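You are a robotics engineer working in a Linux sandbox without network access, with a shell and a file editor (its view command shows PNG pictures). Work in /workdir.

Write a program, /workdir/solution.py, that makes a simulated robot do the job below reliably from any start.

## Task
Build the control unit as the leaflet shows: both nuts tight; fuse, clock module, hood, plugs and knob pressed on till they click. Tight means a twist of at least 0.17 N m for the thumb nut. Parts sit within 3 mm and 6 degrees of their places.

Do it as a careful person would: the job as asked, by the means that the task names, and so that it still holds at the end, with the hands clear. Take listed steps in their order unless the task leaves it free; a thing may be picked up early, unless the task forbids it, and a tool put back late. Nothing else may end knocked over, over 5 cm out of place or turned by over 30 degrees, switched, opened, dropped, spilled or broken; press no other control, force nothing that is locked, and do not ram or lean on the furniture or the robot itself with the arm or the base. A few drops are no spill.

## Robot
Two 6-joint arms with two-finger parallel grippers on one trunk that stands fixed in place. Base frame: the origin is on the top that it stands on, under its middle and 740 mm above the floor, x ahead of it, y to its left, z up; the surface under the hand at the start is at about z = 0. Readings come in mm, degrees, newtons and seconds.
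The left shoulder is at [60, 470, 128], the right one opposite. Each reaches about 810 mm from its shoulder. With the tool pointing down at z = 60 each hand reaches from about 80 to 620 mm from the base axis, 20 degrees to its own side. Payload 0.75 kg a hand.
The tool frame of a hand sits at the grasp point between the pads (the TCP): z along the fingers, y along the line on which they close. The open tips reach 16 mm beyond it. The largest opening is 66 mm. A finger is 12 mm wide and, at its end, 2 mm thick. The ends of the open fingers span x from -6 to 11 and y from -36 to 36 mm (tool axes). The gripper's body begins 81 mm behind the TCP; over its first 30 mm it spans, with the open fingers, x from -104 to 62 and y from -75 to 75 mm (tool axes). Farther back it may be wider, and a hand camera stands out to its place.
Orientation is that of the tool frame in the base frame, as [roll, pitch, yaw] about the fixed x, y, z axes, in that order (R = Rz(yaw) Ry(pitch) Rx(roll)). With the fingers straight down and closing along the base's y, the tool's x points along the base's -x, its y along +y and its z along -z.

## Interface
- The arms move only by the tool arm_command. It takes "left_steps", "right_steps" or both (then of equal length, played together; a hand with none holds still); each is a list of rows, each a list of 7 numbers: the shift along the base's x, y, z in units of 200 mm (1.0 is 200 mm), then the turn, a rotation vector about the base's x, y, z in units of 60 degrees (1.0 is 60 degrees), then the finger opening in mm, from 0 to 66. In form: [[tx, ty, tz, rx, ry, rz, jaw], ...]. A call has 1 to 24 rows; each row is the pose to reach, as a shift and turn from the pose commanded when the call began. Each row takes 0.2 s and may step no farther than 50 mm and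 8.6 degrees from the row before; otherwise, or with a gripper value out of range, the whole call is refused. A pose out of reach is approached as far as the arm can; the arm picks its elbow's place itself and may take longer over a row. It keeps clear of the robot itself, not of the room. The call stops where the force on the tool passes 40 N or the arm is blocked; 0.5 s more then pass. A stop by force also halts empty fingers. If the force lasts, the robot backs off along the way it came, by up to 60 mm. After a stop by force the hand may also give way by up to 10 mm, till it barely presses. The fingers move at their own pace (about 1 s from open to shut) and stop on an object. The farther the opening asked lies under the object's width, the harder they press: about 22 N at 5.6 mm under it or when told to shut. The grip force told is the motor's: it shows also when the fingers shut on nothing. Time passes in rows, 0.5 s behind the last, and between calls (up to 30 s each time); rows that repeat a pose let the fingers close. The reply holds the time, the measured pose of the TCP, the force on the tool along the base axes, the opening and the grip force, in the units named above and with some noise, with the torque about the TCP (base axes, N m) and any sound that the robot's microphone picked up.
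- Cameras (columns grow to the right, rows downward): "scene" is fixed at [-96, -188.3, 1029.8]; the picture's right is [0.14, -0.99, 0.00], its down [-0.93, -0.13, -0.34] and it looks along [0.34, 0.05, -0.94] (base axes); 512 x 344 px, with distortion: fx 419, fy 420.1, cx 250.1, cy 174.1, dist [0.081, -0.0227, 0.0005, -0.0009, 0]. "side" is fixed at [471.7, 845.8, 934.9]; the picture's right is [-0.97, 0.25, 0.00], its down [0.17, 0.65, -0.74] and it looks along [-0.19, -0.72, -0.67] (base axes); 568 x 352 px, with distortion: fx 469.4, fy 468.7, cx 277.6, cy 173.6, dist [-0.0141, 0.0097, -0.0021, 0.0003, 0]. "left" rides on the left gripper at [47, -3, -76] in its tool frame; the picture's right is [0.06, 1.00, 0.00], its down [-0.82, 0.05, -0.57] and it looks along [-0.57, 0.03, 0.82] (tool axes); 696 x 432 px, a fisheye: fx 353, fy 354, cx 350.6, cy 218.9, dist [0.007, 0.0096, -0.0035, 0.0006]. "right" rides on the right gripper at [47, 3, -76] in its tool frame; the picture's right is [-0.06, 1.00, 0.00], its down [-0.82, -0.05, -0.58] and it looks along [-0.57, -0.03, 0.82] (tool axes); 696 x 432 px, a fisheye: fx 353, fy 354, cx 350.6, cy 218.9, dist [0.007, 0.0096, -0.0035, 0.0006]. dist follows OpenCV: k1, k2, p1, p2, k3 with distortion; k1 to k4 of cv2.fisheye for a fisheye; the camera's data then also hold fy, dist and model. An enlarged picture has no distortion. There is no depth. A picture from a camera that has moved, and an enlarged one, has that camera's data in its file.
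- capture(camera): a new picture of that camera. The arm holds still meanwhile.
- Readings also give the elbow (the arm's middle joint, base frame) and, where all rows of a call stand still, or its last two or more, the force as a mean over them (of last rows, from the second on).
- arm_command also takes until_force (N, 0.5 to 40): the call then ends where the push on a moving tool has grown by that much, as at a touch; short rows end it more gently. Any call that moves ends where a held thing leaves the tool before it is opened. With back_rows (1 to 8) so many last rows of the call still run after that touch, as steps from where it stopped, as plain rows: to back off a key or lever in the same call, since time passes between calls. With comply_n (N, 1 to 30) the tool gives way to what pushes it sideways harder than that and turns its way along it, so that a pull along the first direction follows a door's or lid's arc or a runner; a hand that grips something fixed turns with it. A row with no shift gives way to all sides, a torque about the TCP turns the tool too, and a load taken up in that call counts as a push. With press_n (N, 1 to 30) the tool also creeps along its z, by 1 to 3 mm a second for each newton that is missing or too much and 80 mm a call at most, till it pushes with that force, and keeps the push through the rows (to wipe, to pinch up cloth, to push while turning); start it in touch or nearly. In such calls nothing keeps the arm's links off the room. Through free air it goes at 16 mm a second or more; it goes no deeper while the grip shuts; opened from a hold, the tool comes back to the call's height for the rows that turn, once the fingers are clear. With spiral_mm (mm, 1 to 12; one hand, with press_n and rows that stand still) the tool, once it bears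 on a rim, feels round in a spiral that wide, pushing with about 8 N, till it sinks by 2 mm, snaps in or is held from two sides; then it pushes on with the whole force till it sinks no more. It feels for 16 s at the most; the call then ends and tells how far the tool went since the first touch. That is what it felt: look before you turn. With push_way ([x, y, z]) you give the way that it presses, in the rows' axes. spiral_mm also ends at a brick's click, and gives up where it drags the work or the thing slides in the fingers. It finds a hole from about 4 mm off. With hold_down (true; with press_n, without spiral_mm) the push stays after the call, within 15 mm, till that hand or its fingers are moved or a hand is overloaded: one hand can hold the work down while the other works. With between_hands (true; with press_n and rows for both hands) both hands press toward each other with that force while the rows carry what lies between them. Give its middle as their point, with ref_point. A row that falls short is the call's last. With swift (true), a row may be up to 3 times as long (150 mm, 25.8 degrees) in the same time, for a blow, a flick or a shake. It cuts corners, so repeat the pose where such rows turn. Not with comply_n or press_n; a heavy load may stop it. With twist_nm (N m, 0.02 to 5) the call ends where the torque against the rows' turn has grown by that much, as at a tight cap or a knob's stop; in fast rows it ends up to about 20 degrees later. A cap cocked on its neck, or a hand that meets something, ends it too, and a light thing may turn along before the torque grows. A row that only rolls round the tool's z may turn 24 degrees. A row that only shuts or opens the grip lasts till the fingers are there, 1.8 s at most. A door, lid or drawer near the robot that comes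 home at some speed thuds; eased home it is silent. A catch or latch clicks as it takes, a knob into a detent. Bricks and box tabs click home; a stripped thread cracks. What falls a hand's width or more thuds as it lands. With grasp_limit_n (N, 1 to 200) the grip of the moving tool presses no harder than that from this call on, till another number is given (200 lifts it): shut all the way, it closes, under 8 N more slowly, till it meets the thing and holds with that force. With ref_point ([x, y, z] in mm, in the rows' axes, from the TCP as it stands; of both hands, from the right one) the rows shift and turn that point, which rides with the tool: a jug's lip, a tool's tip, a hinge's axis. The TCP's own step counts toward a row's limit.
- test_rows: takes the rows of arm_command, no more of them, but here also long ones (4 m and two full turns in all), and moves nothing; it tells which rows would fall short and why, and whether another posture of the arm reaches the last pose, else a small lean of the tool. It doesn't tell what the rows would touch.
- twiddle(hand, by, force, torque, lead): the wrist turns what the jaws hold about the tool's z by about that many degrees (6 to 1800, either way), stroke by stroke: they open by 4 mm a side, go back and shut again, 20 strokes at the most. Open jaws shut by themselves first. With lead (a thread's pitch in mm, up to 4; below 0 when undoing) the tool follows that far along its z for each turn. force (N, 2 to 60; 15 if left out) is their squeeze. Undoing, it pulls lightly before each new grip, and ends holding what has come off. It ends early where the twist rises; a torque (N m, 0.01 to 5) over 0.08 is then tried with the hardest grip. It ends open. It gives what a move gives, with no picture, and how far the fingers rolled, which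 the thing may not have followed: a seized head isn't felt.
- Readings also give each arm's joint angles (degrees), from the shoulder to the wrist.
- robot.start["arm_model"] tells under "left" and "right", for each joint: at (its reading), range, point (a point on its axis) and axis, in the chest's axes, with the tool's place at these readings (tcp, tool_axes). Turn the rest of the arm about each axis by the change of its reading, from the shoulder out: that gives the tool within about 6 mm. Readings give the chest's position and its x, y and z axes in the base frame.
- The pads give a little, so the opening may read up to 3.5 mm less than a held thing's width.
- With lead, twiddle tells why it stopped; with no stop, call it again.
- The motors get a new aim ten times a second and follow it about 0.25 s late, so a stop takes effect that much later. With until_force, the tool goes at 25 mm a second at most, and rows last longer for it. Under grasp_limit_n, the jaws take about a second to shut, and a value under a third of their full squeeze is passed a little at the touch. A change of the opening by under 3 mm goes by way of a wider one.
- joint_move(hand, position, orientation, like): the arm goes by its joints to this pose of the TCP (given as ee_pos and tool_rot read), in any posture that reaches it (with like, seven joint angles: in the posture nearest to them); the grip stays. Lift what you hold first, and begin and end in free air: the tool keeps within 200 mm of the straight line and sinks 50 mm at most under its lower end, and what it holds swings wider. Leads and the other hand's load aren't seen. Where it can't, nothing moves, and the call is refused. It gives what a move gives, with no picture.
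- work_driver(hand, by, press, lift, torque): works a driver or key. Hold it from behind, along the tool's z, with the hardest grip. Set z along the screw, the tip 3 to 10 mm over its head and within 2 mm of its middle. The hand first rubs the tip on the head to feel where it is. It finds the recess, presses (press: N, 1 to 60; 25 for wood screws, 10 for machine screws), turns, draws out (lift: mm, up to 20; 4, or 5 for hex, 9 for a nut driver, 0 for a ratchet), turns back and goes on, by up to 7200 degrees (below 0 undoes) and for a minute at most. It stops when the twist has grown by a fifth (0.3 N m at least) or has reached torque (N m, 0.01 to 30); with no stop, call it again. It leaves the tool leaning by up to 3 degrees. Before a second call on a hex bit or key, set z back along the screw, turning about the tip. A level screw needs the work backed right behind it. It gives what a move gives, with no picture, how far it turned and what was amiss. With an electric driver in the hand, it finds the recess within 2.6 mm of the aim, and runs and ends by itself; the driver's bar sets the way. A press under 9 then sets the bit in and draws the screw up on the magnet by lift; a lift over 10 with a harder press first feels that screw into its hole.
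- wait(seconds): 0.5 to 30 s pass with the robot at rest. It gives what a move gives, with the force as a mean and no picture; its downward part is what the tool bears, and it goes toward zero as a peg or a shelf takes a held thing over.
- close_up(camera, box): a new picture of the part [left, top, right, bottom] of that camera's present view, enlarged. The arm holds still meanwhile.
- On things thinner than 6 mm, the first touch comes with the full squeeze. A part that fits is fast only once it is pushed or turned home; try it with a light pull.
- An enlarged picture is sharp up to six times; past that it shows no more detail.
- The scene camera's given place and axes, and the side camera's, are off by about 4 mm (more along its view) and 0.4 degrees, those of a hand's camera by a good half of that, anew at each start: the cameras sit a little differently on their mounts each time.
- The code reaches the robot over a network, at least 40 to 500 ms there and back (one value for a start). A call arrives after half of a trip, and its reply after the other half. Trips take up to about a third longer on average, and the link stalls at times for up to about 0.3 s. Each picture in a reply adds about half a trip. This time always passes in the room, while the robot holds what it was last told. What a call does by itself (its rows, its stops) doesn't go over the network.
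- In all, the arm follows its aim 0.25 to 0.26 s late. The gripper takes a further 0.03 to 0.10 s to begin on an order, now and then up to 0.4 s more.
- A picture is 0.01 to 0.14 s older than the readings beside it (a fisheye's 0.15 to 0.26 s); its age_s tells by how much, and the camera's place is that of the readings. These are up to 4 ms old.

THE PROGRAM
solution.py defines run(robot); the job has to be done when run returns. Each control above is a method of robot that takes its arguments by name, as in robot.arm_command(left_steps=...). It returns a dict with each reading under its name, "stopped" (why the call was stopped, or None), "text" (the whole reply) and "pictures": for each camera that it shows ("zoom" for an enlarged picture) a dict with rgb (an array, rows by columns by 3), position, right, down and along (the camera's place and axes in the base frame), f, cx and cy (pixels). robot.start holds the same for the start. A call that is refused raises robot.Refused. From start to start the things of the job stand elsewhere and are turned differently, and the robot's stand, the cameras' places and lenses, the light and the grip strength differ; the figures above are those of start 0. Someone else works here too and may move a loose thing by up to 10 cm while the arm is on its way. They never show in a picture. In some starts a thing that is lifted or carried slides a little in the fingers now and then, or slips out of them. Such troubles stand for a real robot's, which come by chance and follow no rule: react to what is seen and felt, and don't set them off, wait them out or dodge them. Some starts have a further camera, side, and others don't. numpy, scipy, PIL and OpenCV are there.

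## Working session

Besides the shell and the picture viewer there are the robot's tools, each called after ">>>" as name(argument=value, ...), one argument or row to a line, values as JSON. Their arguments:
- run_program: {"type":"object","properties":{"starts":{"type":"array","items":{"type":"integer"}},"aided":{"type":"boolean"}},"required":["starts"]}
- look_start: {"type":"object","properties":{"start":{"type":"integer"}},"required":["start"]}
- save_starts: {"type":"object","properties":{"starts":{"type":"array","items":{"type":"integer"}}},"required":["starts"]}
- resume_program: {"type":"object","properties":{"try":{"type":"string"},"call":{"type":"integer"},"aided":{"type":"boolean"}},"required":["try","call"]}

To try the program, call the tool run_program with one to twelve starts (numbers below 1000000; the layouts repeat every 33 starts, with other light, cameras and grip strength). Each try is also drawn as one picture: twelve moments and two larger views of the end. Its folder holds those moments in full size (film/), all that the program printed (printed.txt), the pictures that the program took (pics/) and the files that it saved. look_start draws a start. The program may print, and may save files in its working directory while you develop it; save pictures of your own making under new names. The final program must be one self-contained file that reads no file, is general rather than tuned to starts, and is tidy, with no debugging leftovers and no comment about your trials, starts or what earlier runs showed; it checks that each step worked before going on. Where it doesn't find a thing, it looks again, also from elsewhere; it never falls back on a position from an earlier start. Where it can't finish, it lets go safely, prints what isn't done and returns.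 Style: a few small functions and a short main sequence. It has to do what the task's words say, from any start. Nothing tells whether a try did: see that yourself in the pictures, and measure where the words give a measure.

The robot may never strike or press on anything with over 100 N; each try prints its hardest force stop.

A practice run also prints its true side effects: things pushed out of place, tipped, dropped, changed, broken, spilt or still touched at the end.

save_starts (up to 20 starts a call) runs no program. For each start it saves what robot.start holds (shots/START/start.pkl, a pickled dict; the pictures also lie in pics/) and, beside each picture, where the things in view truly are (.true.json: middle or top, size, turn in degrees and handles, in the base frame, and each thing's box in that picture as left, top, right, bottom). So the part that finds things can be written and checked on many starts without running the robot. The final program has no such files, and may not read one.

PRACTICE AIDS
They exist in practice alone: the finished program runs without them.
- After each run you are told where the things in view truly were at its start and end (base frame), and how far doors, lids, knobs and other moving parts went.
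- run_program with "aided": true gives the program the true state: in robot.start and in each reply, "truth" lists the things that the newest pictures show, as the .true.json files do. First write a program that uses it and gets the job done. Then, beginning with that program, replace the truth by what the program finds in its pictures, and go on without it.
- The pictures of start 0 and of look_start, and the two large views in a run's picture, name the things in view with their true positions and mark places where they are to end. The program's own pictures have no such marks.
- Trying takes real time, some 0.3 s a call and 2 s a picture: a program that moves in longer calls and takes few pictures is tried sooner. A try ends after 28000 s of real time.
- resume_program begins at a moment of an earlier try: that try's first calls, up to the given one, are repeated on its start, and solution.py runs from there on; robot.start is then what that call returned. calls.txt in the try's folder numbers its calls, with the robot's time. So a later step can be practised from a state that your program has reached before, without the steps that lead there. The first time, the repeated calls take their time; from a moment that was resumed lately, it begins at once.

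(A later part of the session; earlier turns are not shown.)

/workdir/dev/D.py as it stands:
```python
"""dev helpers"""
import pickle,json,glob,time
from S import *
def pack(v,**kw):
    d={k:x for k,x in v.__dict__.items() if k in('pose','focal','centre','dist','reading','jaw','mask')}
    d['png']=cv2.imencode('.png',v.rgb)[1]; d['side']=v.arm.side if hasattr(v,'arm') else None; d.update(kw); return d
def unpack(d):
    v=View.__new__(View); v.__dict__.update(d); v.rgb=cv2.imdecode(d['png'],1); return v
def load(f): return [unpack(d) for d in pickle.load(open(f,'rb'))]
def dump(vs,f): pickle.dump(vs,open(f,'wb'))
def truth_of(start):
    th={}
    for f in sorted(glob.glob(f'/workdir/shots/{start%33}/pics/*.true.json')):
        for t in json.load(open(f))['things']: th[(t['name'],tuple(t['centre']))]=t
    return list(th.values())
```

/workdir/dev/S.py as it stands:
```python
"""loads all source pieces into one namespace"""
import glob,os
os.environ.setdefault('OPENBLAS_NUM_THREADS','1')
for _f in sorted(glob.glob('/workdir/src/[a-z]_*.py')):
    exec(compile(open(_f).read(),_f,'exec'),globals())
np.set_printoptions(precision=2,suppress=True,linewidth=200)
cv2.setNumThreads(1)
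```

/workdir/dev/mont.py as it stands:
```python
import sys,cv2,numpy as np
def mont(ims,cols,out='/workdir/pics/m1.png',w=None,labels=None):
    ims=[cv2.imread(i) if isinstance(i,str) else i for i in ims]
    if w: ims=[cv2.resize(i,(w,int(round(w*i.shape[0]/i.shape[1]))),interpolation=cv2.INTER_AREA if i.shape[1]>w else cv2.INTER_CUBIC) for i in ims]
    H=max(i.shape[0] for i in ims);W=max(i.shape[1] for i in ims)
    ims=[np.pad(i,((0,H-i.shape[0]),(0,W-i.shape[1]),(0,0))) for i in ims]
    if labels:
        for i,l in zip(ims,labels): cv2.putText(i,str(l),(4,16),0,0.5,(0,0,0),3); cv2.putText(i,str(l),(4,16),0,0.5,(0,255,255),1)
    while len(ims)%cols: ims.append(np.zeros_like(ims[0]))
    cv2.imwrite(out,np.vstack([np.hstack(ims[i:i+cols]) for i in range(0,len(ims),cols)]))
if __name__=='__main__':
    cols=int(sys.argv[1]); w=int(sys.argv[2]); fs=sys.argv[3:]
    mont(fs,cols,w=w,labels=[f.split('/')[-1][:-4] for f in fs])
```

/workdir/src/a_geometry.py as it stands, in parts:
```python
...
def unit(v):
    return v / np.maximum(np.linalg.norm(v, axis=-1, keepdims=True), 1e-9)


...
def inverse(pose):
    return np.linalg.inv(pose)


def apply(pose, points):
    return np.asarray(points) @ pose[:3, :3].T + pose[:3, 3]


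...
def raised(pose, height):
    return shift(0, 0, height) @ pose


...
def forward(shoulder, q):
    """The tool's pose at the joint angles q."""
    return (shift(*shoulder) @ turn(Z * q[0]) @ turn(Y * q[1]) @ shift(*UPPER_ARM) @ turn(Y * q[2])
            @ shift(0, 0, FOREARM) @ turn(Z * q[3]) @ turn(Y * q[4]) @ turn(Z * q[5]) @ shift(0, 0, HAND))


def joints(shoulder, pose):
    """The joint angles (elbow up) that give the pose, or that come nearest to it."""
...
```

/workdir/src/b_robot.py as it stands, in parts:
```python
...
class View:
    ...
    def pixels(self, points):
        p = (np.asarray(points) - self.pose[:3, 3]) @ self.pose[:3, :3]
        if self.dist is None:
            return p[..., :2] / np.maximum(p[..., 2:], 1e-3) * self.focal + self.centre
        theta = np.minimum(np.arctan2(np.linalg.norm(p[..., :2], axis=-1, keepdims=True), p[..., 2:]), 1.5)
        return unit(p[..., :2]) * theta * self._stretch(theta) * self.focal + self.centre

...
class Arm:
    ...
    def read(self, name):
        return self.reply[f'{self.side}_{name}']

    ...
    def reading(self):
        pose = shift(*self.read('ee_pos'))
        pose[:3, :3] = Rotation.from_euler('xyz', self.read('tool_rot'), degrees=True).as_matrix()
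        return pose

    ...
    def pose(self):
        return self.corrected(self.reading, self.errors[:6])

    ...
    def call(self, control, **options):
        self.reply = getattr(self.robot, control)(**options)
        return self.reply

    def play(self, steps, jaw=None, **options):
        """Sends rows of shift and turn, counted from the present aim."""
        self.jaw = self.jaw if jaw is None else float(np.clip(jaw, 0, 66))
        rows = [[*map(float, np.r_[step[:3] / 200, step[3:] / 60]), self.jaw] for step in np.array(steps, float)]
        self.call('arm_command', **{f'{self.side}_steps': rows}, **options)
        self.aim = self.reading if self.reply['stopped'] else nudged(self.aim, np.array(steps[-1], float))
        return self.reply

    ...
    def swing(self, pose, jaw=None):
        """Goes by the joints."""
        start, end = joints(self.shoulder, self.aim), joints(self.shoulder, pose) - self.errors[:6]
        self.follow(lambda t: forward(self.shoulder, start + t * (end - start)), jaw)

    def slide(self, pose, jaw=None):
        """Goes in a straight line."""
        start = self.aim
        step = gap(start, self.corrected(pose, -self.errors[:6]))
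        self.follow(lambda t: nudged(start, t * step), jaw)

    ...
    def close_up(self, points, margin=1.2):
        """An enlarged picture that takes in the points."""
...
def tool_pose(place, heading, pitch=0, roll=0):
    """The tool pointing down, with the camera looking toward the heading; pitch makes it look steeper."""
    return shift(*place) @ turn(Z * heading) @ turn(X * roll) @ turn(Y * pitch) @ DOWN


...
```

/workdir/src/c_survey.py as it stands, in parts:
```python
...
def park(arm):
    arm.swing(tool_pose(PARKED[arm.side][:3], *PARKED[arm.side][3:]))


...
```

```bash
cd /workdir && cat >> dev/D.py <<'E'
import os
def start_no(): return int(os.getcwd().split('start')[-1].split('_')[0])
def quick_arms(robot):
    arms=[Arm(robot,s) for s in ('left','right')]
    for a,e in zip(arms,pickle.load(open(f'/workdir/data/errors{start_no()}.pkl','rb'))): a.errors=e
    return arms
E
cat > solution.py <<'E'
import sys,os; sys.path.insert(0,'/workdir/dev')
from D import *
def run(robot):
    L,R=arms=quick_arms(robot)
    park(L); park(R)
    if start_no()==0:
        out=[]
        L.swing(tool_pose((300,170,230),-90,-45)); L.call('wait',seconds=0.5)
        for hd in (0,90,-90):
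            for jaw in (66,25,0):
                R.swing(tool_pose((300,-70,190),hd),jaw); R.call('wait',seconds=1.2)
                out.append(pack(L.close_up(apply(R.pose,[(0,0,30),(0,0,-130)]),1.1),tool=R.pose,open=R.read('opening')))
        dump(out,'grip.pkl'); park(L)
    def lag(): return joints(R.shoulder,R.aim)-joints(R.shoulder,R.reading)
    def jm(dq,n=3):
        q=joints(R.shoulder,R.aim)
        R.play([gap(R.aim,forward(R.shoulder,q+dq*t)) for t in np.arange(1,n+1)/n])
    for place,hd in (((170,-200,130),30),((260,-50,130),60),((400,-20,130),-30)):
        R.swing(tool_pose(place,hd),0); print('pose',place,joints(R.shoulder,R.aim),lag())
        s=np.array([1,1,-1,1,1,1.])
        for dq,n in ((-2,3),(2,3),(0,1),(0.1,1),(0.1,1),(0.3,1),(-2,6),(2,6),(-2,1),(2,1),(-0.3,1),(-0.3,1),(-0.3,1),(-0.3,1),(-0.3,1)):
            jm(dq*s,n); print(' ',dq,n,lag()*s,R.read('contact_force'),R.reply['clock'])
        R.call('wait',seconds=5); print('  wait',lag()*s)
    def show(t): print(t,'aim',R.aim[:3,3],'read',R.reading[:3,3],'true',R.pose[:3,3],'F',R.read('contact_force'),R.reply['clock'],R.reply['stopped'])
    R.swing(tool_pose((110,-130,130) if start_no()==0 else (250,-130,130),60),0); R.slide(raised(R.pose,-95)); show('hover'); a0=R.aim
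    R.play([[0,0,-k*3,0,0,0] for k in range(1,13)],until_force=3); show('touch'); print(R.reply['text'])
    R.play([[0]*6]*2); show('zero')
    R.play([[0,0,k*5,0,0,0] for k in range(1,5)]); show('up20')
    R.play([[0,0,-k*2,0,0,0] for k in range(1,6)]); show('down10')
    for k in range(9): R.play([[0,0,-1,0,0,0],[0,0,-2,0,0,0],[0,0,-3,0,0,0]]); show('down3')
    R.play([[0,0,k*5,0,0,0] for k in range(1,5)]); show('up20')
    R.play([[0]*6]*12,press_n=15); show('press'); print(R.reply['text'])
    R.play([[0]*6]*2); show('zero')
    R.play([[0,0,k*5,0,0,0] for k in range(1,5)]); show('up20')
E
```

```text
(no output)
```

>>> run_program(
  starts=[0,2],
)

```text
start 0: the program ran to its end; ended at 154 s after 103 calls; force stops 1, the hardest at 42 N; side effects: none; picture: runs/007_start0/film.png
truly, at the start (base frame, mm): control unit base middle [224.0, -34.0, 36.0], turned 3.0 degrees; supply board middle [337.0, -263.0, 22.0], turned -90.0 degrees; logic board middle [169.0, -340.0, 8.0], turned -81.0 degrees; display board middle [193.0, -207.0, 25.0], turned -19.0 degrees; spacer middle [237.0, 242.0, 11.0], turned 113.0 degrees; spacer middle [323.0, 112.0, 25.0], turned 119.0 degrees; spacer middle [345.0, -30.0, 11.0], turned 7.0 degrees; spacer middle [192.0, 136.0, 11.0], turned 160.0 degrees; thumb nut middle [429.0, 74.0, 21.0], turned 60.0 degrees; thumb nut middle [387.0, -128.0, 7.0], turned 1.0 degrees; blade fuse middle [346.0, -143.0, 3.0], turned 115.0 degrees; clock module middle [91.0, 56.0, 9.0], turned -56.0 degrees; terminal plug middle [436.0, -121.0, 13.0], turned -95.0 degrees; terminal plug middle [352.0, 224.0, 13.0], turned 160.0 degrees; control knob middle [210.0, -126.0, 8.0], turned -96.0 degrees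; control unit hood middle [359.0, -429.0, 38.0], turned 33.0 degrees
truly, at the end (base frame, mm): control unit base middle [224.0, -34.0, 36.0], turned 3.0 degrees; supply board middle [337.0, -263.0, 22.0], turned -90.0 degrees; logic board middle [169.0, -340.0, 8.0], turned -81.0 degrees; display board middle [193.0, -207.0, 25.0], turned -19.0 degrees; spacer middle [237.0, 242.0, 11.0], turned 113.0 degrees; spacer middle [323.0, 112.0, 25.0], turned 119.0 degrees; spacer middle [345.0, -30.0, 11.0], turned 7.0 degrees; spacer middle [192.0, 136.0, 11.0], turned 160.0 degrees; thumb nut middle [429.0, 74.0, 21.0], turned 60.0 degrees; thumb nut middle [387.0, -128.0, 7.0], turned 1.0 degrees; blade fuse middle [346.0, -143.0, 3.0], turned 115.0 degrees; clock module middle [91.0, 56.0, 9.0], turned -56.0 degrees; terminal plug middle [436.0, -121.0, 13.0], turned -95.0 degrees; terminal plug middle [352.0, 224.0, 13.0], turned 160.0 degrees; control knob middle [210.0, -126.0, 8.0], turned -96.0 degrees; control unit hood middle [359.0, -429.0, 38.0], turned 33.0 degrees

down3 aim [ 111.6 -137.7   20.7] read [ 111.9 -138.2   24.3] true [ 111.99 -133.72   23.94] F [-1.4, -0.6, 1.8] 138.3 None
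down3 aim [ 111.6 -137.7   17.7] read [ 112.  -138.1   21. ] true [ 112.05 -133.62   20.66] F [-0.6, 0.4, 2.3] 139.5 None
down3 aim [ 111.6 -137.7   14.7] read [ 112.  -138.2   17.6] true [ 112.03 -133.72   17.26] F [-0.4, 0.6, 3.1] 140.7 None
down3 aim [ 111.6 -137.7   11.7] read [ 111.9 -138.4   16.4] true [ 111.93 -133.92   16.06] F [0.0, -0.8, 11.6] 141.9 None
down3 aim [ 111.6 -137.7    8.7] read [ 111.9 -138.3   16.4] true [ 111.93 -133.82   16.06] F [-1.9, -3.3, 18.0] 143.1 None
down3 aim [ 111.6 -137.7    5.7] read [ 111.9 -138.4   16.4] true [ 111.92 -133.92   16.07] F [0.1, -5.8, 22.1] 144.3 None
down3 aim [ 111.6 -137.7    2.7] read [ 111.9 -138.4   16.3] true [ 111.91 -133.92   15.98] F [-0.2, -8.1, 29.4] 145.5 None
down3 aim [ 110.5 -137.2   16.6] read [ 110.5 -137.2   16.6] true [ 110.46 -132.7    16.31] F [-0.7, 1.1, -0.1] 146.9 stopped in row 3 (right hand): the force on the tool passed its limit at 42 N (the readings are from after the stop); the commanded pose is now the measured one
up20 aim [ 110.5 -137.2   36.6] read [ 110.1 -142.4   29.6] true [ 110.26 -137.92   29.16] F [-1.1, 0.4, -4.3] 148.3 None
press aim [ 110.5 -137.2   36.6] read [ 111.1 -136.1   16.5] true [ 111.03 -131.6    16.26] F [-1.6, -3.8, 17.6] 151.3 None
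clock: 151.3
left_ee_pos: [301.2, 383.3, 237.4]
left_tool_rot: [179.4, -0.4, 160.3]
left_contact_force: [0.5, 0.3, -0.1]
left_mean force: [0.25, 0.02, -0.05]
left_torque: [0.0, -0.02, -0.05]
left_opening: 66.0
left_grasp_force: 0.1
left_joint angles: [20.3, -19.2, 0.0, 108.0, -0.6, 91.6, 0.5]
left_elbow: [21.4, 485.2, 432.9]
right_ee_pos: [111.1, -136.1, 16.5]
right_tool_rot: [179.6, -0.6, -117.4]
right_contact_force: [-1.6, -3.8, 17.6]
right_mean force: [-1.04, -3.14, 12.08]
right_torque: [-0.26, 0.07, 0.08]
right_opening: 0.0
right_grasp_force: 0.0
right_joint angles: [80.9, 10.4, 0.0, 120.5, 0.8, 49.7, 17.8]
right_elbow: [78.7, -360.0, 412.5]
right joints allow a turn about the tool's z of: [150.0, -190.0]
chest position: [0.0, 0.1, 127.9]
chest axes: [[1.0, 0.0, 0.0001], [0.0, 1.0, -0.0001], [-0.0001, 0.0001, 1.0]]
stops so far: 1, the hardest at 42 N
zero aim [ 110.5 -137.2   36.6] read [ 111.1 -136.1   16.5] true [ 111.03 -131.6    16.26] F [-1.3, -4.2, 17.9] 152.3 None
up20 aim [ 110.5 -137.2   56.6] read [ 110.5 -142.2   21.9] true [ 110.61 -137.72   21.48] F [-0.2, 0.0, -3.6] 153.7 None

start 2: the program ran to its end; ended at 109 s after 72 calls; force stops 0; side effects: none; picture: runs/007_start2/film.png
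truly, at the start (base frame, mm): control unit base middle [387.0, -97.0, 36.0], turned 5.0 degrees; supply board middle [315.0, -255.0, 22.0], turned -90.0 degrees; logic board middle [440.0, -227.0, 16.0], turned -93.0 degrees; display board middle [202.0, -263.0, 24.0], turned -34.0 degrees; spacer middle [442.0, -29.0, 11.0], turned 161.0 degrees; spacer middle [278.0, 236.0, 11.0], turned 142.0 degrees; spacer middle [459.0, 194.0, 11.0], turned 42.0 degrees; spacer middle [179.0, -61.0, 11.0], turned -99.0 degrees; thumb nut middle [371.0, 13.0, 7.0], turned -9.0 degrees; thumb nut middle [452.0, 30.0, 7.0], turned -111.0 degrees; blade fuse middle [178.0, 9.0, 3.0], turned -153.0 degrees; clock module middle [297.0, 33.0, 9.0], turned 19.0 degrees; terminal plug middle [131.0, 16.0, 13.0], turned -103.0 degrees; terminal plug middle [317.0, 225.0, 13.0], turned -33.0 degrees; control knob middle [241.0, 19.0, 8.0], turned -105.0 degrees; control unit hood middle [293.0, -454.0, 38.0], turned 52.0 degrees
truly, at the end (base frame, mm): control unit base middle [387.0, -97.0, 36.0], turned 5.0 degrees; supply board middle [315.0, -255.0, 22.0], turned -90.0 degrees; logic board middle [440.0, -227.0, 16.0], turned -93.0 degrees; display board middle [202.0, -263.0, 24.0], turned -34.0 degrees; spacer middle [442.0, -29.0, 11.0], turned 161.0 degrees; spacer middle [278.0, 236.0, 11.0], turned 142.0 degrees; spacer middle [459.0, 194.0, 11.0], turned 42.0 degrees; spacer middle [179.0, -61.0, 11.0], turned -99.0 degrees; thumb nut middle [371.0, 13.0, 7.0], turned -9.0 degrees; thumb nut middle [452.0, 30.0, 7.0], turned -111.0 degrees; blade fuse middle [178.0, 9.0, 3.0], turned -153.0 degrees; clock module middle [297.0, 33.0, 9.0], turned 19.0 degrees; terminal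 plug middle [131.0, 16.0, 13.0], turned -103.0 degrees; terminal plug middle [317.0, 225.0, 13.0], turned -33.0 degrees; control knob middle [241.0, 19.0, 8.0], turned -105.0 degrees; control unit hood middle [293.0, -454.0, 38.0], turned 52.0 degrees
5.6   29.5] true [ 247.32 -134.84   30.09] F [-1.5, -0.3, 1.0] 90.1 None
down3 aim [ 246.5 -134.3   23.4] read [ 246.4 -134.8   27.8] true [ 247.79 -134.02   28.39] F [-0.4, 0.2, 1.9] 91.4 None
down3 aim [ 246.5 -134.3   20.4] read [ 247.  -134.1   24.9] true [ 248.37 -133.31   25.49] F [-0.5, 0.8, 2.2] 92.7 None
down3 aim [ 246.5 -134.3   17.4] read [ 247.1 -134.9   22.6] true [ 248.47 -134.1    23.19] F [-0.4, 2.2, 2.3] 94.0 None
down3 aim [ 246.5 -134.3   14.4] read [ 247.5 -134.9   17.8] true [ 248.85 -134.08   18.38] F [-0.9, -1.4, 2.4] 95.2 None
down3 aim [ 246.5 -134.3   11.4] read [ 247.4 -134.7   16.2] true [ 248.73 -133.87   16.79] F [-0.8, 0.0, 6.1] 96.5 None
down3 aim [ 246.5 -134.3    8.4] read [ 247.4 -134.7   16.2] true [ 248.73 -133.87   16.79] F [-0.1, 0.4, 12.7] 97.8 None
down3 aim [ 246.5 -134.3    5.4] read [ 247.4 -134.7   16.1] true [ 248.73 -133.86   16.69] F [-2.2, -3.6, 17.4] 99.0 None
down3 aim [ 246.5 -134.3    2.4] read [ 247.4 -134.7   16.1] true [ 248.73 -133.86   16.69] F [-2.5, -3.7, 20.1] 100.3 None
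down3 aim [ 246.5 -134.3   -0.6] read [ 247.4 -134.8   16.1] true [ 248.72 -133.96   16.69] F [-4.9, -8.3, 27.2] 101.6 None
up20 aim [ 246.5 -134.3   19.4] read [ 244.9 -139.1   16.4] true [ 246.32 -138.32   16.96] F [-1.0, -0.3, -1.7] 103.1 None
press aim [ 246.5 -134.3   19.4] read [ 246.8 -136.5   16.1] true [ 248.14 -135.67   16.68] F [-1.7, -5.0, 17.0] 106.2 None
clock: 106.2
left_ee_pos: [294.7, 376.9, 236.1]
left_tool_rot: [-176.3, -0.3, 161.2]
left_contact_force: [0.4, -0.8, 1.0]
left_mean force: [0.14, -0.09, -0.08]
left_torque: [-0.01, 0.02, 0.01]
left_opening: 66.1
left_grasp_force: 0.0
left_joint angles: [18.7, -20.0, 0.0, 109.0, 3.7, 91.3, -0.1]
left_elbow: [15.5, 482.3, 430.6]
right_ee_pos: [246.8, -136.5, 16.1]
right_tool_rot: [177.5, -1.4, -124.3]
right_contact_force: [-1.7, -5.0, 17.0]
right_mean force: [-2.89, -4.03, 14.64]
right_torque: [-0.22, 0.04, 0.0]
right_opening: 0.0
right_grasp_force: 26.0
right_joint angles: [59.4, 17.5, 0.0, 109.5, 3.2, 54.3, 1.9]
right_elbow: [135.8, -346.8, 397.9]
right joints allow a turn about the tool's z of: [170.0, -170.0]
chest position: [-0.2, -0.0, 128.2]
chest axes: [[1.0, 0.0, 0.0001], [0.0, 1.0, -0.0001], [-0.0001, 0.0001, 1.0]]
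zero aim [ 246.5 -134.3   19.4] read [ 246.8 -136.5   16.1] true [ 248.14 -135.67   16.68] F [-3.9, -5.2, 16.9] 107.3 None
up20 aim [ 246.5 -134.3   39.4] read [ 244.  -140.6   18.5] true [ 245.45 -139.85   19.04] F [-0.1, -0.2, -3.6] 108.8 None
```

```bash
cd /workdir && cat runs/007_start0/printed.txt | cut -c1-900; head -35 runs/007_start2/printed.txt | tail -18
```

```text
pose (170, -200, 130) [ 67.25  -9.33 119.5    1.02  71.33  33.58] [ 0.12 -0.24  0.09  0.38 -0.11 -0.63]
  -2 3 [-0.48 -0.26 -0.03  0.32 -0.2  -0.51] [1.6, 4.3, 1.1] 58.1
  2 3 [ 0.12  0.88  1.04  0.49  0.19 -0.07] [-0.7, -3.6, -2.0] 59.3
  0 1 [ 0.1   0.85  0.99  0.49  0.17 -0.09] [-0.9, -4.4, -1.7] 60.1
  0.1 1 [-0.03  0.89  0.93  0.58  0.17 -0.22] [-1.1, -4.1, -1.0] 60.9
  0.1 1 [ 0.01  0.82  0.98  0.47  0.29 -0.21] [-2.2, -4.1, -0.5] 61.8
  0.3 1 [ 0.16  0.65  0.73  0.44 -0.13  0.05] [-0.3, -4.5, -1.2] 62.6
  -2 6 [-0.25  0.08  0.29  0.09  0.1  -0.42] [1.5, 5.3, 0.2] 64.4
  2 6 [0.12 1.11 1.15 0.42 0.33 0.21] [-1.5, -3.2, -1.5] 66.2
  -2 1 [-0.65 -0.05 -0.05  0.17 -0.16 -0.75] [1.0, 5.3, 0.3] 67.0
  2 1 [-0.03  0.64  0.78  0.51  0.01  0.14] [-1.5, -4.4, -1.2] 67.8
  -0.3 1 [-0.33  0.15  0.34  0.24 -0.02 -0.18] [-0.2, 2.3, -0.3] 68.6
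  -0.3 1 [-0.5  -0.09  0.07  0.21 -0.15 -0.43] [0.1, 3.9, 0.3] 69.4
  -0.3 1 [-0.53 -0.35 -0.13  0.21 -0.34 -0.56] [0.6, 4.5, 1.0] 70.2
  -0.3 1 [-0.36 -0.03  0.16  0.   -0.01 -0.43] [1.2, 5.6, 0.5] 71.0
  -0.3 1 [-0.44 -0.21 -0.11 -0.   -0.35 -0.7 ] [1.6, 4.9, 0.4] 71.8
  wait [-0.4  -0.13 -0.01  0.   -0.33 -0.66]
pose (260, -50, 130) [63.96 22.5  77.51  1.02 81.5   0.28] [-0.22  0.4  -1.28 -0.11  0.49 -0.22]
  -2 3 [-0.02 -0.99  0.34 -0.45  0.25 -0.19] [4.2, 7.6, 1.1] 80.5
  2 3 [0.3  0.52 1.43 0.01 0.8  0.39] [-3.2, -6.2, -1.2] 81.7
  0 1 [0.28 0.51 1.43 0.01 0.82 0.37] [-2.9, -6.0, -0.7] 82.5
  0.1 1 [0.29 0.53 1.46 0.   0.93 0.3 ] [-1.6, -5.8, -1.2] 83.4
  0.1 1 [ 0.37  0.29  1.17 -0.21  0.49  0.41] [-3.6, -5.9, -1.4] 84.2
  0.3 1 [0.33 0.37 1.42 0.08 0.77 0.38] [-3.1, -7.3, -1.4] 85.0
  -2 6 [-0.13 -1.23  0.07 -0.46 -0.1  -0.31] [2.8, 7.4, -0.5] 86.8
  2 6 [ 0.37  0.4   1.34 -0.01  0.75  0.53] [-2.2, -6.7, -0.7] 88.6
  -2 1 [ 0.14 -1.17  0.08 -0.45 -0.05 -0.13] [3.3, 7.4, -0.8] 89.4
  2 1 [ 0.54  0.61  1.7  -0.11  1.    0.62] [-2.9, -6.4, -2.0] 90.3
  -0.3 1 [ 0.23  0.18  1.05 -0.21  0.37  0.28] [-2.7, -5.7, -2.0] 91.1
  -0.3 1 [ 0.08 -0.1   0.74 -0.5   0.54  0.23] [0.2, 2.6, 1.0] 92.0
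  -0.3 1 [-0.17 -0.43  0.41 -0.39  0.24 -0.08] [1.0, 3.6, 1.7] 92.8
  -0.3 1 [-0.11 -0.73  0.79 -0.38  0.72 -0.06] [2.4, 7.2, 0.8] 93.5
  -0.3 1 [-0.06 -1.05  0.46 -0.47  0.4  -0.14] [3.4, 6.6, 0.7] 94.3
  wait [-0.06 -0.86  0.7  -0.37  0.55 -0.17]
pose (400, -20, 130) [ 52.35  50.5   28.46   1.02 102.54  78.67] [-0.54 -0.3  -0.53  1.01 -0.13  0.19]
  -2 3 [-0.39 -1.7   0.47  0.78 -0.08 -0.39] [7.5, 10.3, 1.7] 104.5
  2 3 [ 0.08 -0.5   0.18  0.79 -0.22  0.08] [-1.3, -1.1, 0.1] 105.9
  0 1 [ 0.05 -0.42  0.34  0.87 -0.01  0.05] [0.5, 0.3, 1.8] 106.7
  0.1 1 [ 0.02 -0.29  0.63  0.96  0.25  0.03] [3.3, 2.9, 2.5] 107.6
  0.1 1 [-0.   -0.17  0.74  1.08  0.24  0.01] [-6.1, -8.9, -1.8] 108.5
  0.3 1 [ 0.08 -0.26  0.67  1.    0.29  0.02] [2.7, 2.1, 1.3] 109.5
  -2 6 [-0.6  -1.88  0.09  0.8  -0.01 -0.17] [5.6, 7.0, -0.6] 111.3
  2 6 [-0.07 -0.21  0.87  0.92  0.32  0.06] [2.5, 3.0, 1.2] 113.4
  -2 1 [-0.35 -2.13 -0.33  0.61 -0.33 -0.64] [10.2, 11.9, 1.0] 114.2
  2 1 [-0.48 -0.32  0.25  1.34 -0.22 -0.07] [-3.6, -4.5, -1.2] 115.0
  -0.3 1 [-0.7  -0.98 -0.82  0.96 -1.04 -0.31] [-8.2, -8.5, -2.3] 115.8
  -0.3 1 [-0.44 -1.63 -0.91  0.66 -0.68 -0.25] [4.7, 6.8, 1.7] 116.6
  -0.3 1 [-0.58 -1.68 -0.1   0.78 -0.14 -0.41] [7.4, 11.2, 0.1] 117.5
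  -0.3 1 [-0.49 -2.07 -0.23  0.68 -0.55 -0.29] [2.2, 3.6, -2.7] 118.3
  -0.3 1 [-0.47 -2.01 -0.29  0.6  -0.42 -0.24] [6.3, 8.8, 1.3] 119.0
  wait [-0.44 -1.62  0.25  0.87 -0.11 -0.27]
hover aim [ 111.92 -136.45   32.34] read [ 111.1 -138.9   35.8] true [ 111.26 -134.43   35.42] F [0.4, 0.8, 1.8] 129.6 None
touch aim [ 111.6 -137.7   16.7] read [ 111.6 -137.7   16.7] true [ 111.62 -133.22   16.36] F [-0.1, 2.1, 3.1] 132.0 stopped in row 9 (right hand): the force on the tool changed by as much as was asked; the commanded pose now lies on the row's line, as far along as the tool got
clock: 132.0
left_ee_pos: [301.2, 383.2, 237.4]
left_tool_rot: [179.4, -0.4, 160.3]
left_contact_force: [-0.1, 1.1, 0.0]
left_torque: [0.02, -0.01, -0.02]
left_opening: 66.0
left_grasp_force: 0.1
left_joint angles: [20.3, -19.2, 0.0, 108.0, -0.6, 91.6, 0.5]
left_elbow: [21.4, 485.2, 432.9]
right_ee_pos: [111.6, -137.7, 16.7]
right_tool_rot: [179.7, -1.6, -117.5]
right_contact_force: [-0.1, 2.1, 3.1]
right_torque: [-0.12, 0.1, 0.0]
right_opening: 0.0
right_grasp_force: 17.4
right_joint angles: [80.7, 10.6, 0.0, 120.1, 1.0, 50.8, 17.5]
right_elbow: [76.9, -353.3, 411.2]
right joints allow a turn about the tool's z of: [150.0, -190.0]
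chest position: [0.0, 0.1, 127.9]
chest axes: [[1.0, 0.0, 0.0], [0.0, 1.0, 0.0], [0.0, 0.0, 1.0]]
stopped in row 9 (right hand): the force on the tool changed by as much as was asked; the commanded pose now lies on the row's line, as far along as the tool got
zero aim [ 111.6 -137.7   16.7] read [ 111.7 -138.9   16.4] true [ 111.73 -134.42   16.05] F [-1.2, 3.2, 0.6] 133.0 None
up20 aim [ 111.6 -137.7   36.7] read [ 110.6 -143.9   30.3] true [ 110.83 -139.44   29.79] F [0.2, -0.6, -3.7] 134.4 None
down10 aim [ 111.6 -137.7   26.7] read [ 111.6 -138.5   30.2] true [ 111.73 -134.02   29.83] F [-0.1, 0.9, 2.2] 135.9 None
down3 aim [ 111.6 -137.7   23.7] read [ 111.9 -137.7   27. ] true [ 112.   -133.22   26.64] F [-1.1, -0.3, 2.0] 137.1 None
down3 aim [ 111.6 -137.7   20.7] read [ 111.9 -138.2   24.3] true [ 111.99 -133.72   23.94] F [-1.4, -0.6, 1.8] 138.3 None
down3 aim [ 111.6 -137.7   17.7] read [ 112.  -138.1   21. ] true [ 112.05 -133.62   20.66] F [-0.6, 0.4, 2.3] 139.5 None
down3 aim [ 111.6 -137.7   14.7] read [ 112.  -138.2   17.6] true [ 112.03 -133.72   17.26] F [-0.4, 0.6, 3.1] 140.7 None
down3 aim [ 111.6 -137.7   11.7] read [ 111.9 -138.4   16.4] true [ 111.93 -133.92   16.06] F [0.0, -0.8, 11.6] 141.9 None
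down3 aim [ 111.6 -137.7    8.7] read [ 111.9 -138.3   16.4] true [ 111.93 -133.82   16.06] F [-1.9, -3.3, 18.0] 143.1 None
down3 aim [ 111.6 -137.7    5.7] read [ 111.9 -138.4   16.4] true [ 111.92 -133.92   16.07] F [0.1, -5.8, 22.1] 144.3 None
down3 aim [ 111.6 -137.7    2.7] read [ 111.9 -138.4   16.3] true [ 111.91 -133.92   15.98] F [-0.2, -8.1, 29.4] 145.5 None
down3 aim [ 110.5 -137.2   16.6] read [ 110.5 -137.2   16.6] true [ 110.46 -132.7    16.31] F [-0.7, 1.1, -0.1] 146.9 stopped in row 3 (right hand): the force on the tool passed its limit at 42 N (the readings are from after the stop); the commanded pose is now the measured one
up20 aim [ 110.5 -137.2   36.6] read [ 110.1 -142.4   29.6] true [ 110.26 -137.92   29.16] F [-1.1, 0.4, -4.3] 148.3 None
press aim [ 110.5 -137.2   36.6] read [ 111.1 -136.1   16.5] true [ 111.03 -131.6    16.26] F [-1.6, -3.8, 17.6] 151.3 None
clock: 151.3
left_ee_pos: [301.2, 383.3, 237.4]
left_tool_rot: [179.4, -0.4, 160.3]
left_contact_force: [0.5, 0.3, -0.1]
left_mean force: [0.25, 0.02, -0.05]
left_torque: [0.0, -0.02, -0.05]
left_opening: 66.0
left_grasp_force: 0.1
left_joint angles: [20.3, -19.2, 0.0, 108.0, -0.6, 91.6, 0.5]
left_elbow: [21.4, 485.2, 432.9]
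right_ee_pos: [111.1, -136.1, 16.5]
right_tool_rot: [179.6, -0.6, -117.4]
right_contact_force: [-1.6, -3.8, 17.6]
right_mean force: [-1.04, -3.14, 12.08]
right_torque: [-0.26, 0.07, 0.08]
right_opening: 0.0
right_grasp_force: 0.0
right_joint angles: [80.9, 10.4, 0.0, 120.5, 0.8, 49.7, 17.8]
right_elbow: [78.7, -360.0, 412.5]
right joints allow a turn about the tool's z of: [150.0, -190.0]
chest position: [0.0, 0.1, 127.9]
chest axes: [[1.0, 0.0, 0.0001], [0.0, 1.0, -0.0001], [-0.0001, 0.0001, 1.0]]
stops so far: 1, the hardest at 42 N
zero aim [ 110.5 -137.2   36.6] read [ 111.1 -136.1   16.5] true [ 111.03 -131.6    16.26] F [-1.3, -4.2, 17.9] 152.3 None
up20 aim [ 110.5 -137.2   56.6] read [ 110.5 -142.2   21.9] true [ 110.61 -137.72   21.48] F [-0.2, 0.0, -3.6] 153.7 None
pose (260, -50, 130) [64.09 22.48 77.82  1.31 80.1   7.03] [-0.16  0.65 -1.75 -0.46  0.51 -0.3 ]
  -2 3 [ 0.07 -1.09  0.28 -0.87 -0.01  0.05] [3.3, 7.0, 0.6] 32.3
  2 3 [ 0.4   0.53  1.59 -0.54  0.57  0.57] [-3.3, -6.9, -2.3] 33.6
  0 1 [ 0.38  0.52  1.56 -0.54  0.55  0.56] [-3.5, -6.0, -1.7] 34.6
  0.1 1 [ 0.47  0.62  1.64 -0.44  0.62  0.64] [-2.8, -6.6, -1.1] 35.5
  0.1 1 [ 0.62  0.55  1.55 -0.67  0.44  0.75] [-4.6, -6.3, -1.8] 36.4
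  0.3 1 [ 0.5   0.64  1.64 -0.61  0.58  0.76] [-3.1, -6.7, -1.9] 37.3
  -2 6 [ 0.25 -0.98  0.53 -1.02  0.28  0.25] [2.6, 7.0, 0.4] 39.1
  2 6 [ 0.4   0.52  1.42 -0.31  0.45  0.6 ] [-1.3, -6.2, -1.7] 41.0
  -2 1 [ 0.04 -0.8   0.59 -0.81  0.25 -0.2 ] [4.0, 7.6, 0.9] 41.9
  2 1 [ 0.33  0.77  1.49 -0.43  0.08  0.64] [-3.7, -6.8, -0.9] 42.7
  -0.3 1 [ 0.02  0.38  1.02 -0.77  0.21  0.35] [-0.2, 0.9, 0.8] 43.6
  -0.3 1 [ 0.14  0.14  0.86 -1.05  0.07  0.37] [-0.8, 0.1, 0.0] 44.5
  -0.3 1 [-0.08 -0.2   0.65 -0.7   0.23  0.05] [2.2, 5.8, 0.3] 45.4
  -0.3 1 [ 0.13 -0.54  0.31 -0.99 -0.08  0.16] [2.4, 3.7, 0.5] 46.4
  -0.3 1 [-0.05 -0.8   0.28 -0.75  0.09 -0.01] [3.5, 6.7, -0.1] 47.2
  wait [-0.   -0.64  0.45 -0.75  0.1   0.04]
pose (400, -20, 130) [ 52.48  50.44  28.85   1.31 101.1   85.42] [-0.41  0.47 -1.63  0.59  0.49  0.41]
```

```bash
cd /workdir && cat > dev/t_grip.py <<'E'
import sys; sys.path.insert(0,'/workdir/dev')
from D import *
from mont import mont
vs=load('/workdir/runs/007_start0/grip.pkl'); ims=[];L=[]
for i,ax,off in ((3,1,0),(4,1,0),(5,1,0),(7,1,0),(2,0,0),(0,0,34)):
    v=vs[i]; S=3.6
    a,z=np.meshgrid(np.arange(-80,80,1/S),np.arange(-130,25,1/S))
    cam=apply(inverse(v.tool),v.pose[:3,3]); P=np.zeros(a.shape+(3,)); P[...,ax]=a; P[...,2]=z; P[...,1-ax]=off*np.sign(cam[1-ax])
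    im=cv2.remap(v.rgb,v.pixels(apply(v.tool,P)).astype(np.float32),None,cv2.INTER_LINEAR)
    im=(np.clip(im/255*1.3,0,1)**0.5*255).astype(np.uint8)[...,::-1].copy()
    for x in range(-80,80,10):
        for y in range(-130,25,10): cv2.circle(im,(int((x+80)*S),int((y+130)*S)),2 if x==0 or y==0 else 1,(255,0,255),-1)
    ims.append(im); L.append(f'{"xy"[ax]} open {v.open} cam {cam.round()}')
mont(ims,3,labels=L)
E
python dev/t_grip.py
```

```text
(no output)
```

View /workdir/pics/m1.png

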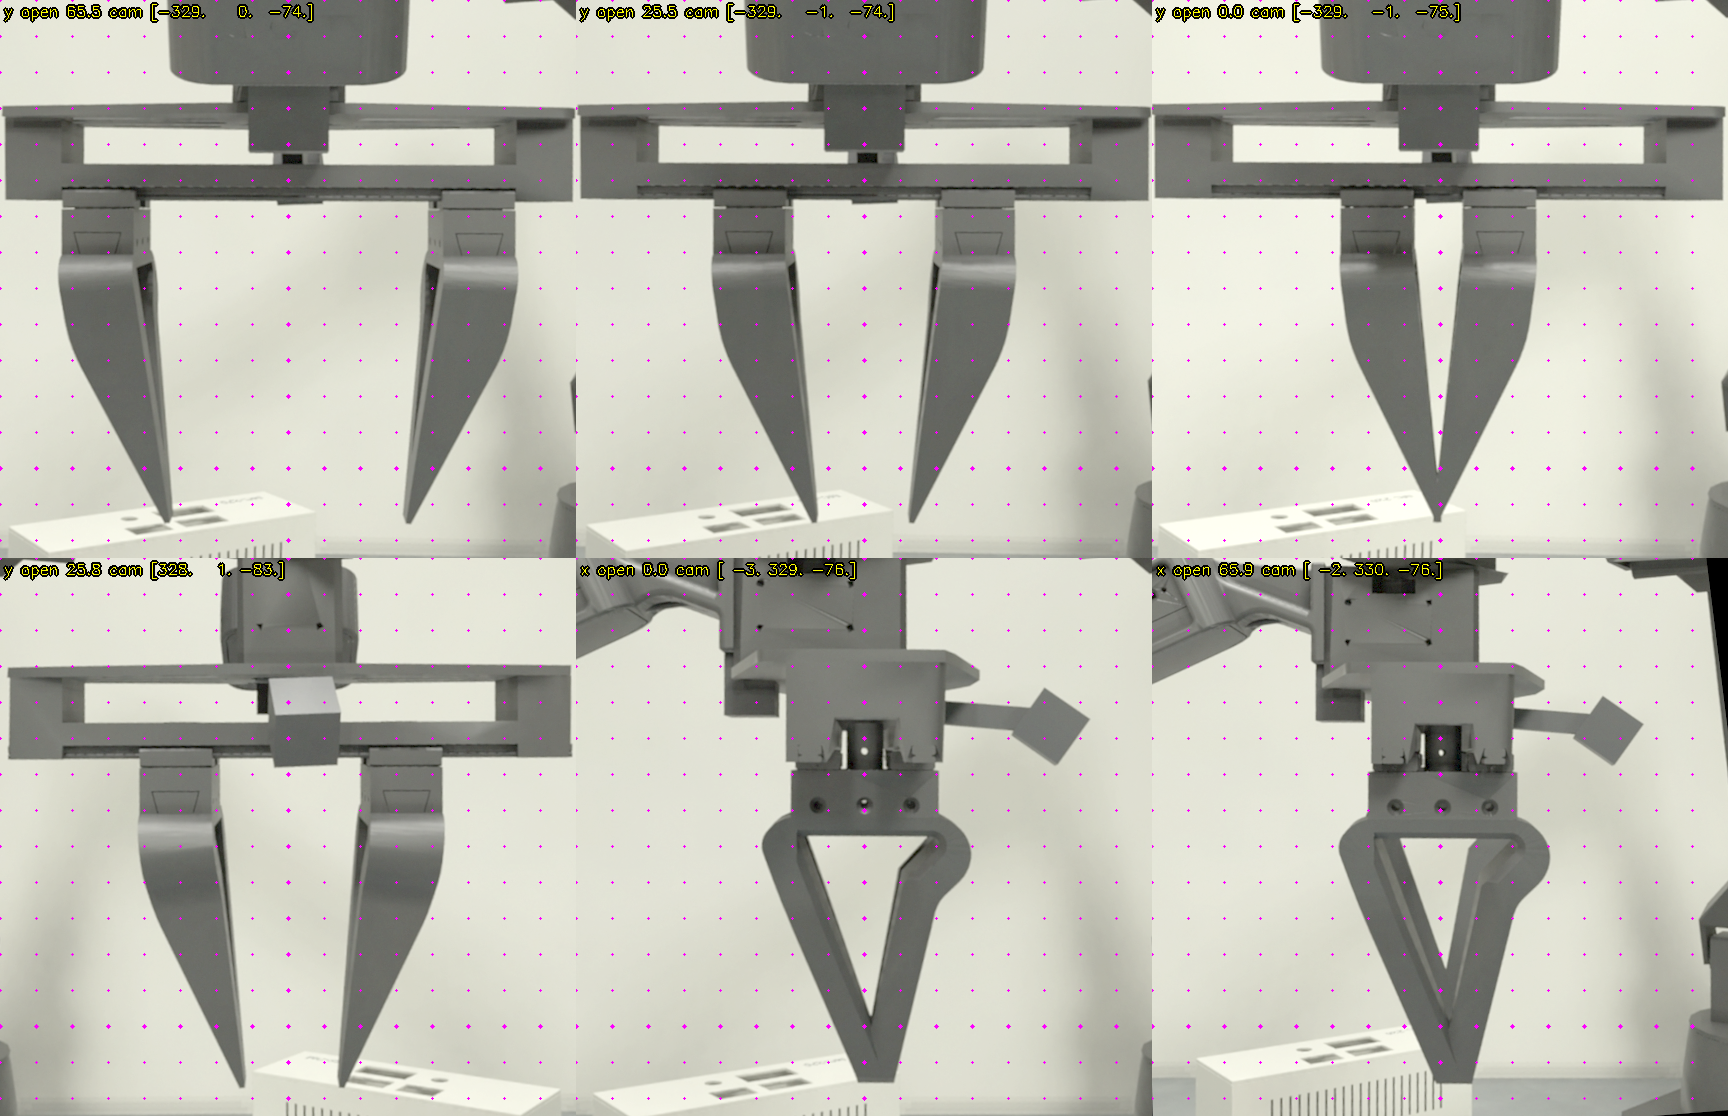

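```bash
cd /workdir
python - <<'E'
import sys; sys.path[:0]=['/workdir/dev']
from D import *
from mont import mont
ims=[]
for s in (7,10,14,6):
    vs=load(f'/workdir/data/survey{s}.pkl')
    G=np.stack(np.meshgrid(np.arange(580,0,-1.),np.arange(360,-560,-1.),[14],indexing='ij'),-1)[:,:,0]
    tot=0;n=0
    for v in vs:
        uv=v.pixels(G).astype(np.float32); im=cv2.remap(v.rgb,uv,None,cv2.INTER_LINEAR).astype(np.float32)
        up=unit(v.pose[:3,3]-G)[...,2]
        ok=(cv2.remap(v.mask,uv,None,cv2.INTER_NEAREST)>0)
        m=np.median(im[ok&(up>0.62)],axis=0); w=(ok*np.clip(up,0,1)**8)[...,None]
        tot=tot+w*im/m*110; n=n+w
    ims.append((tot/(n+1e-9)).clip(0,255).astype(np.uint8)[...,::-1].copy())
mont(ims,2)
E
```

```text
(no output)
```

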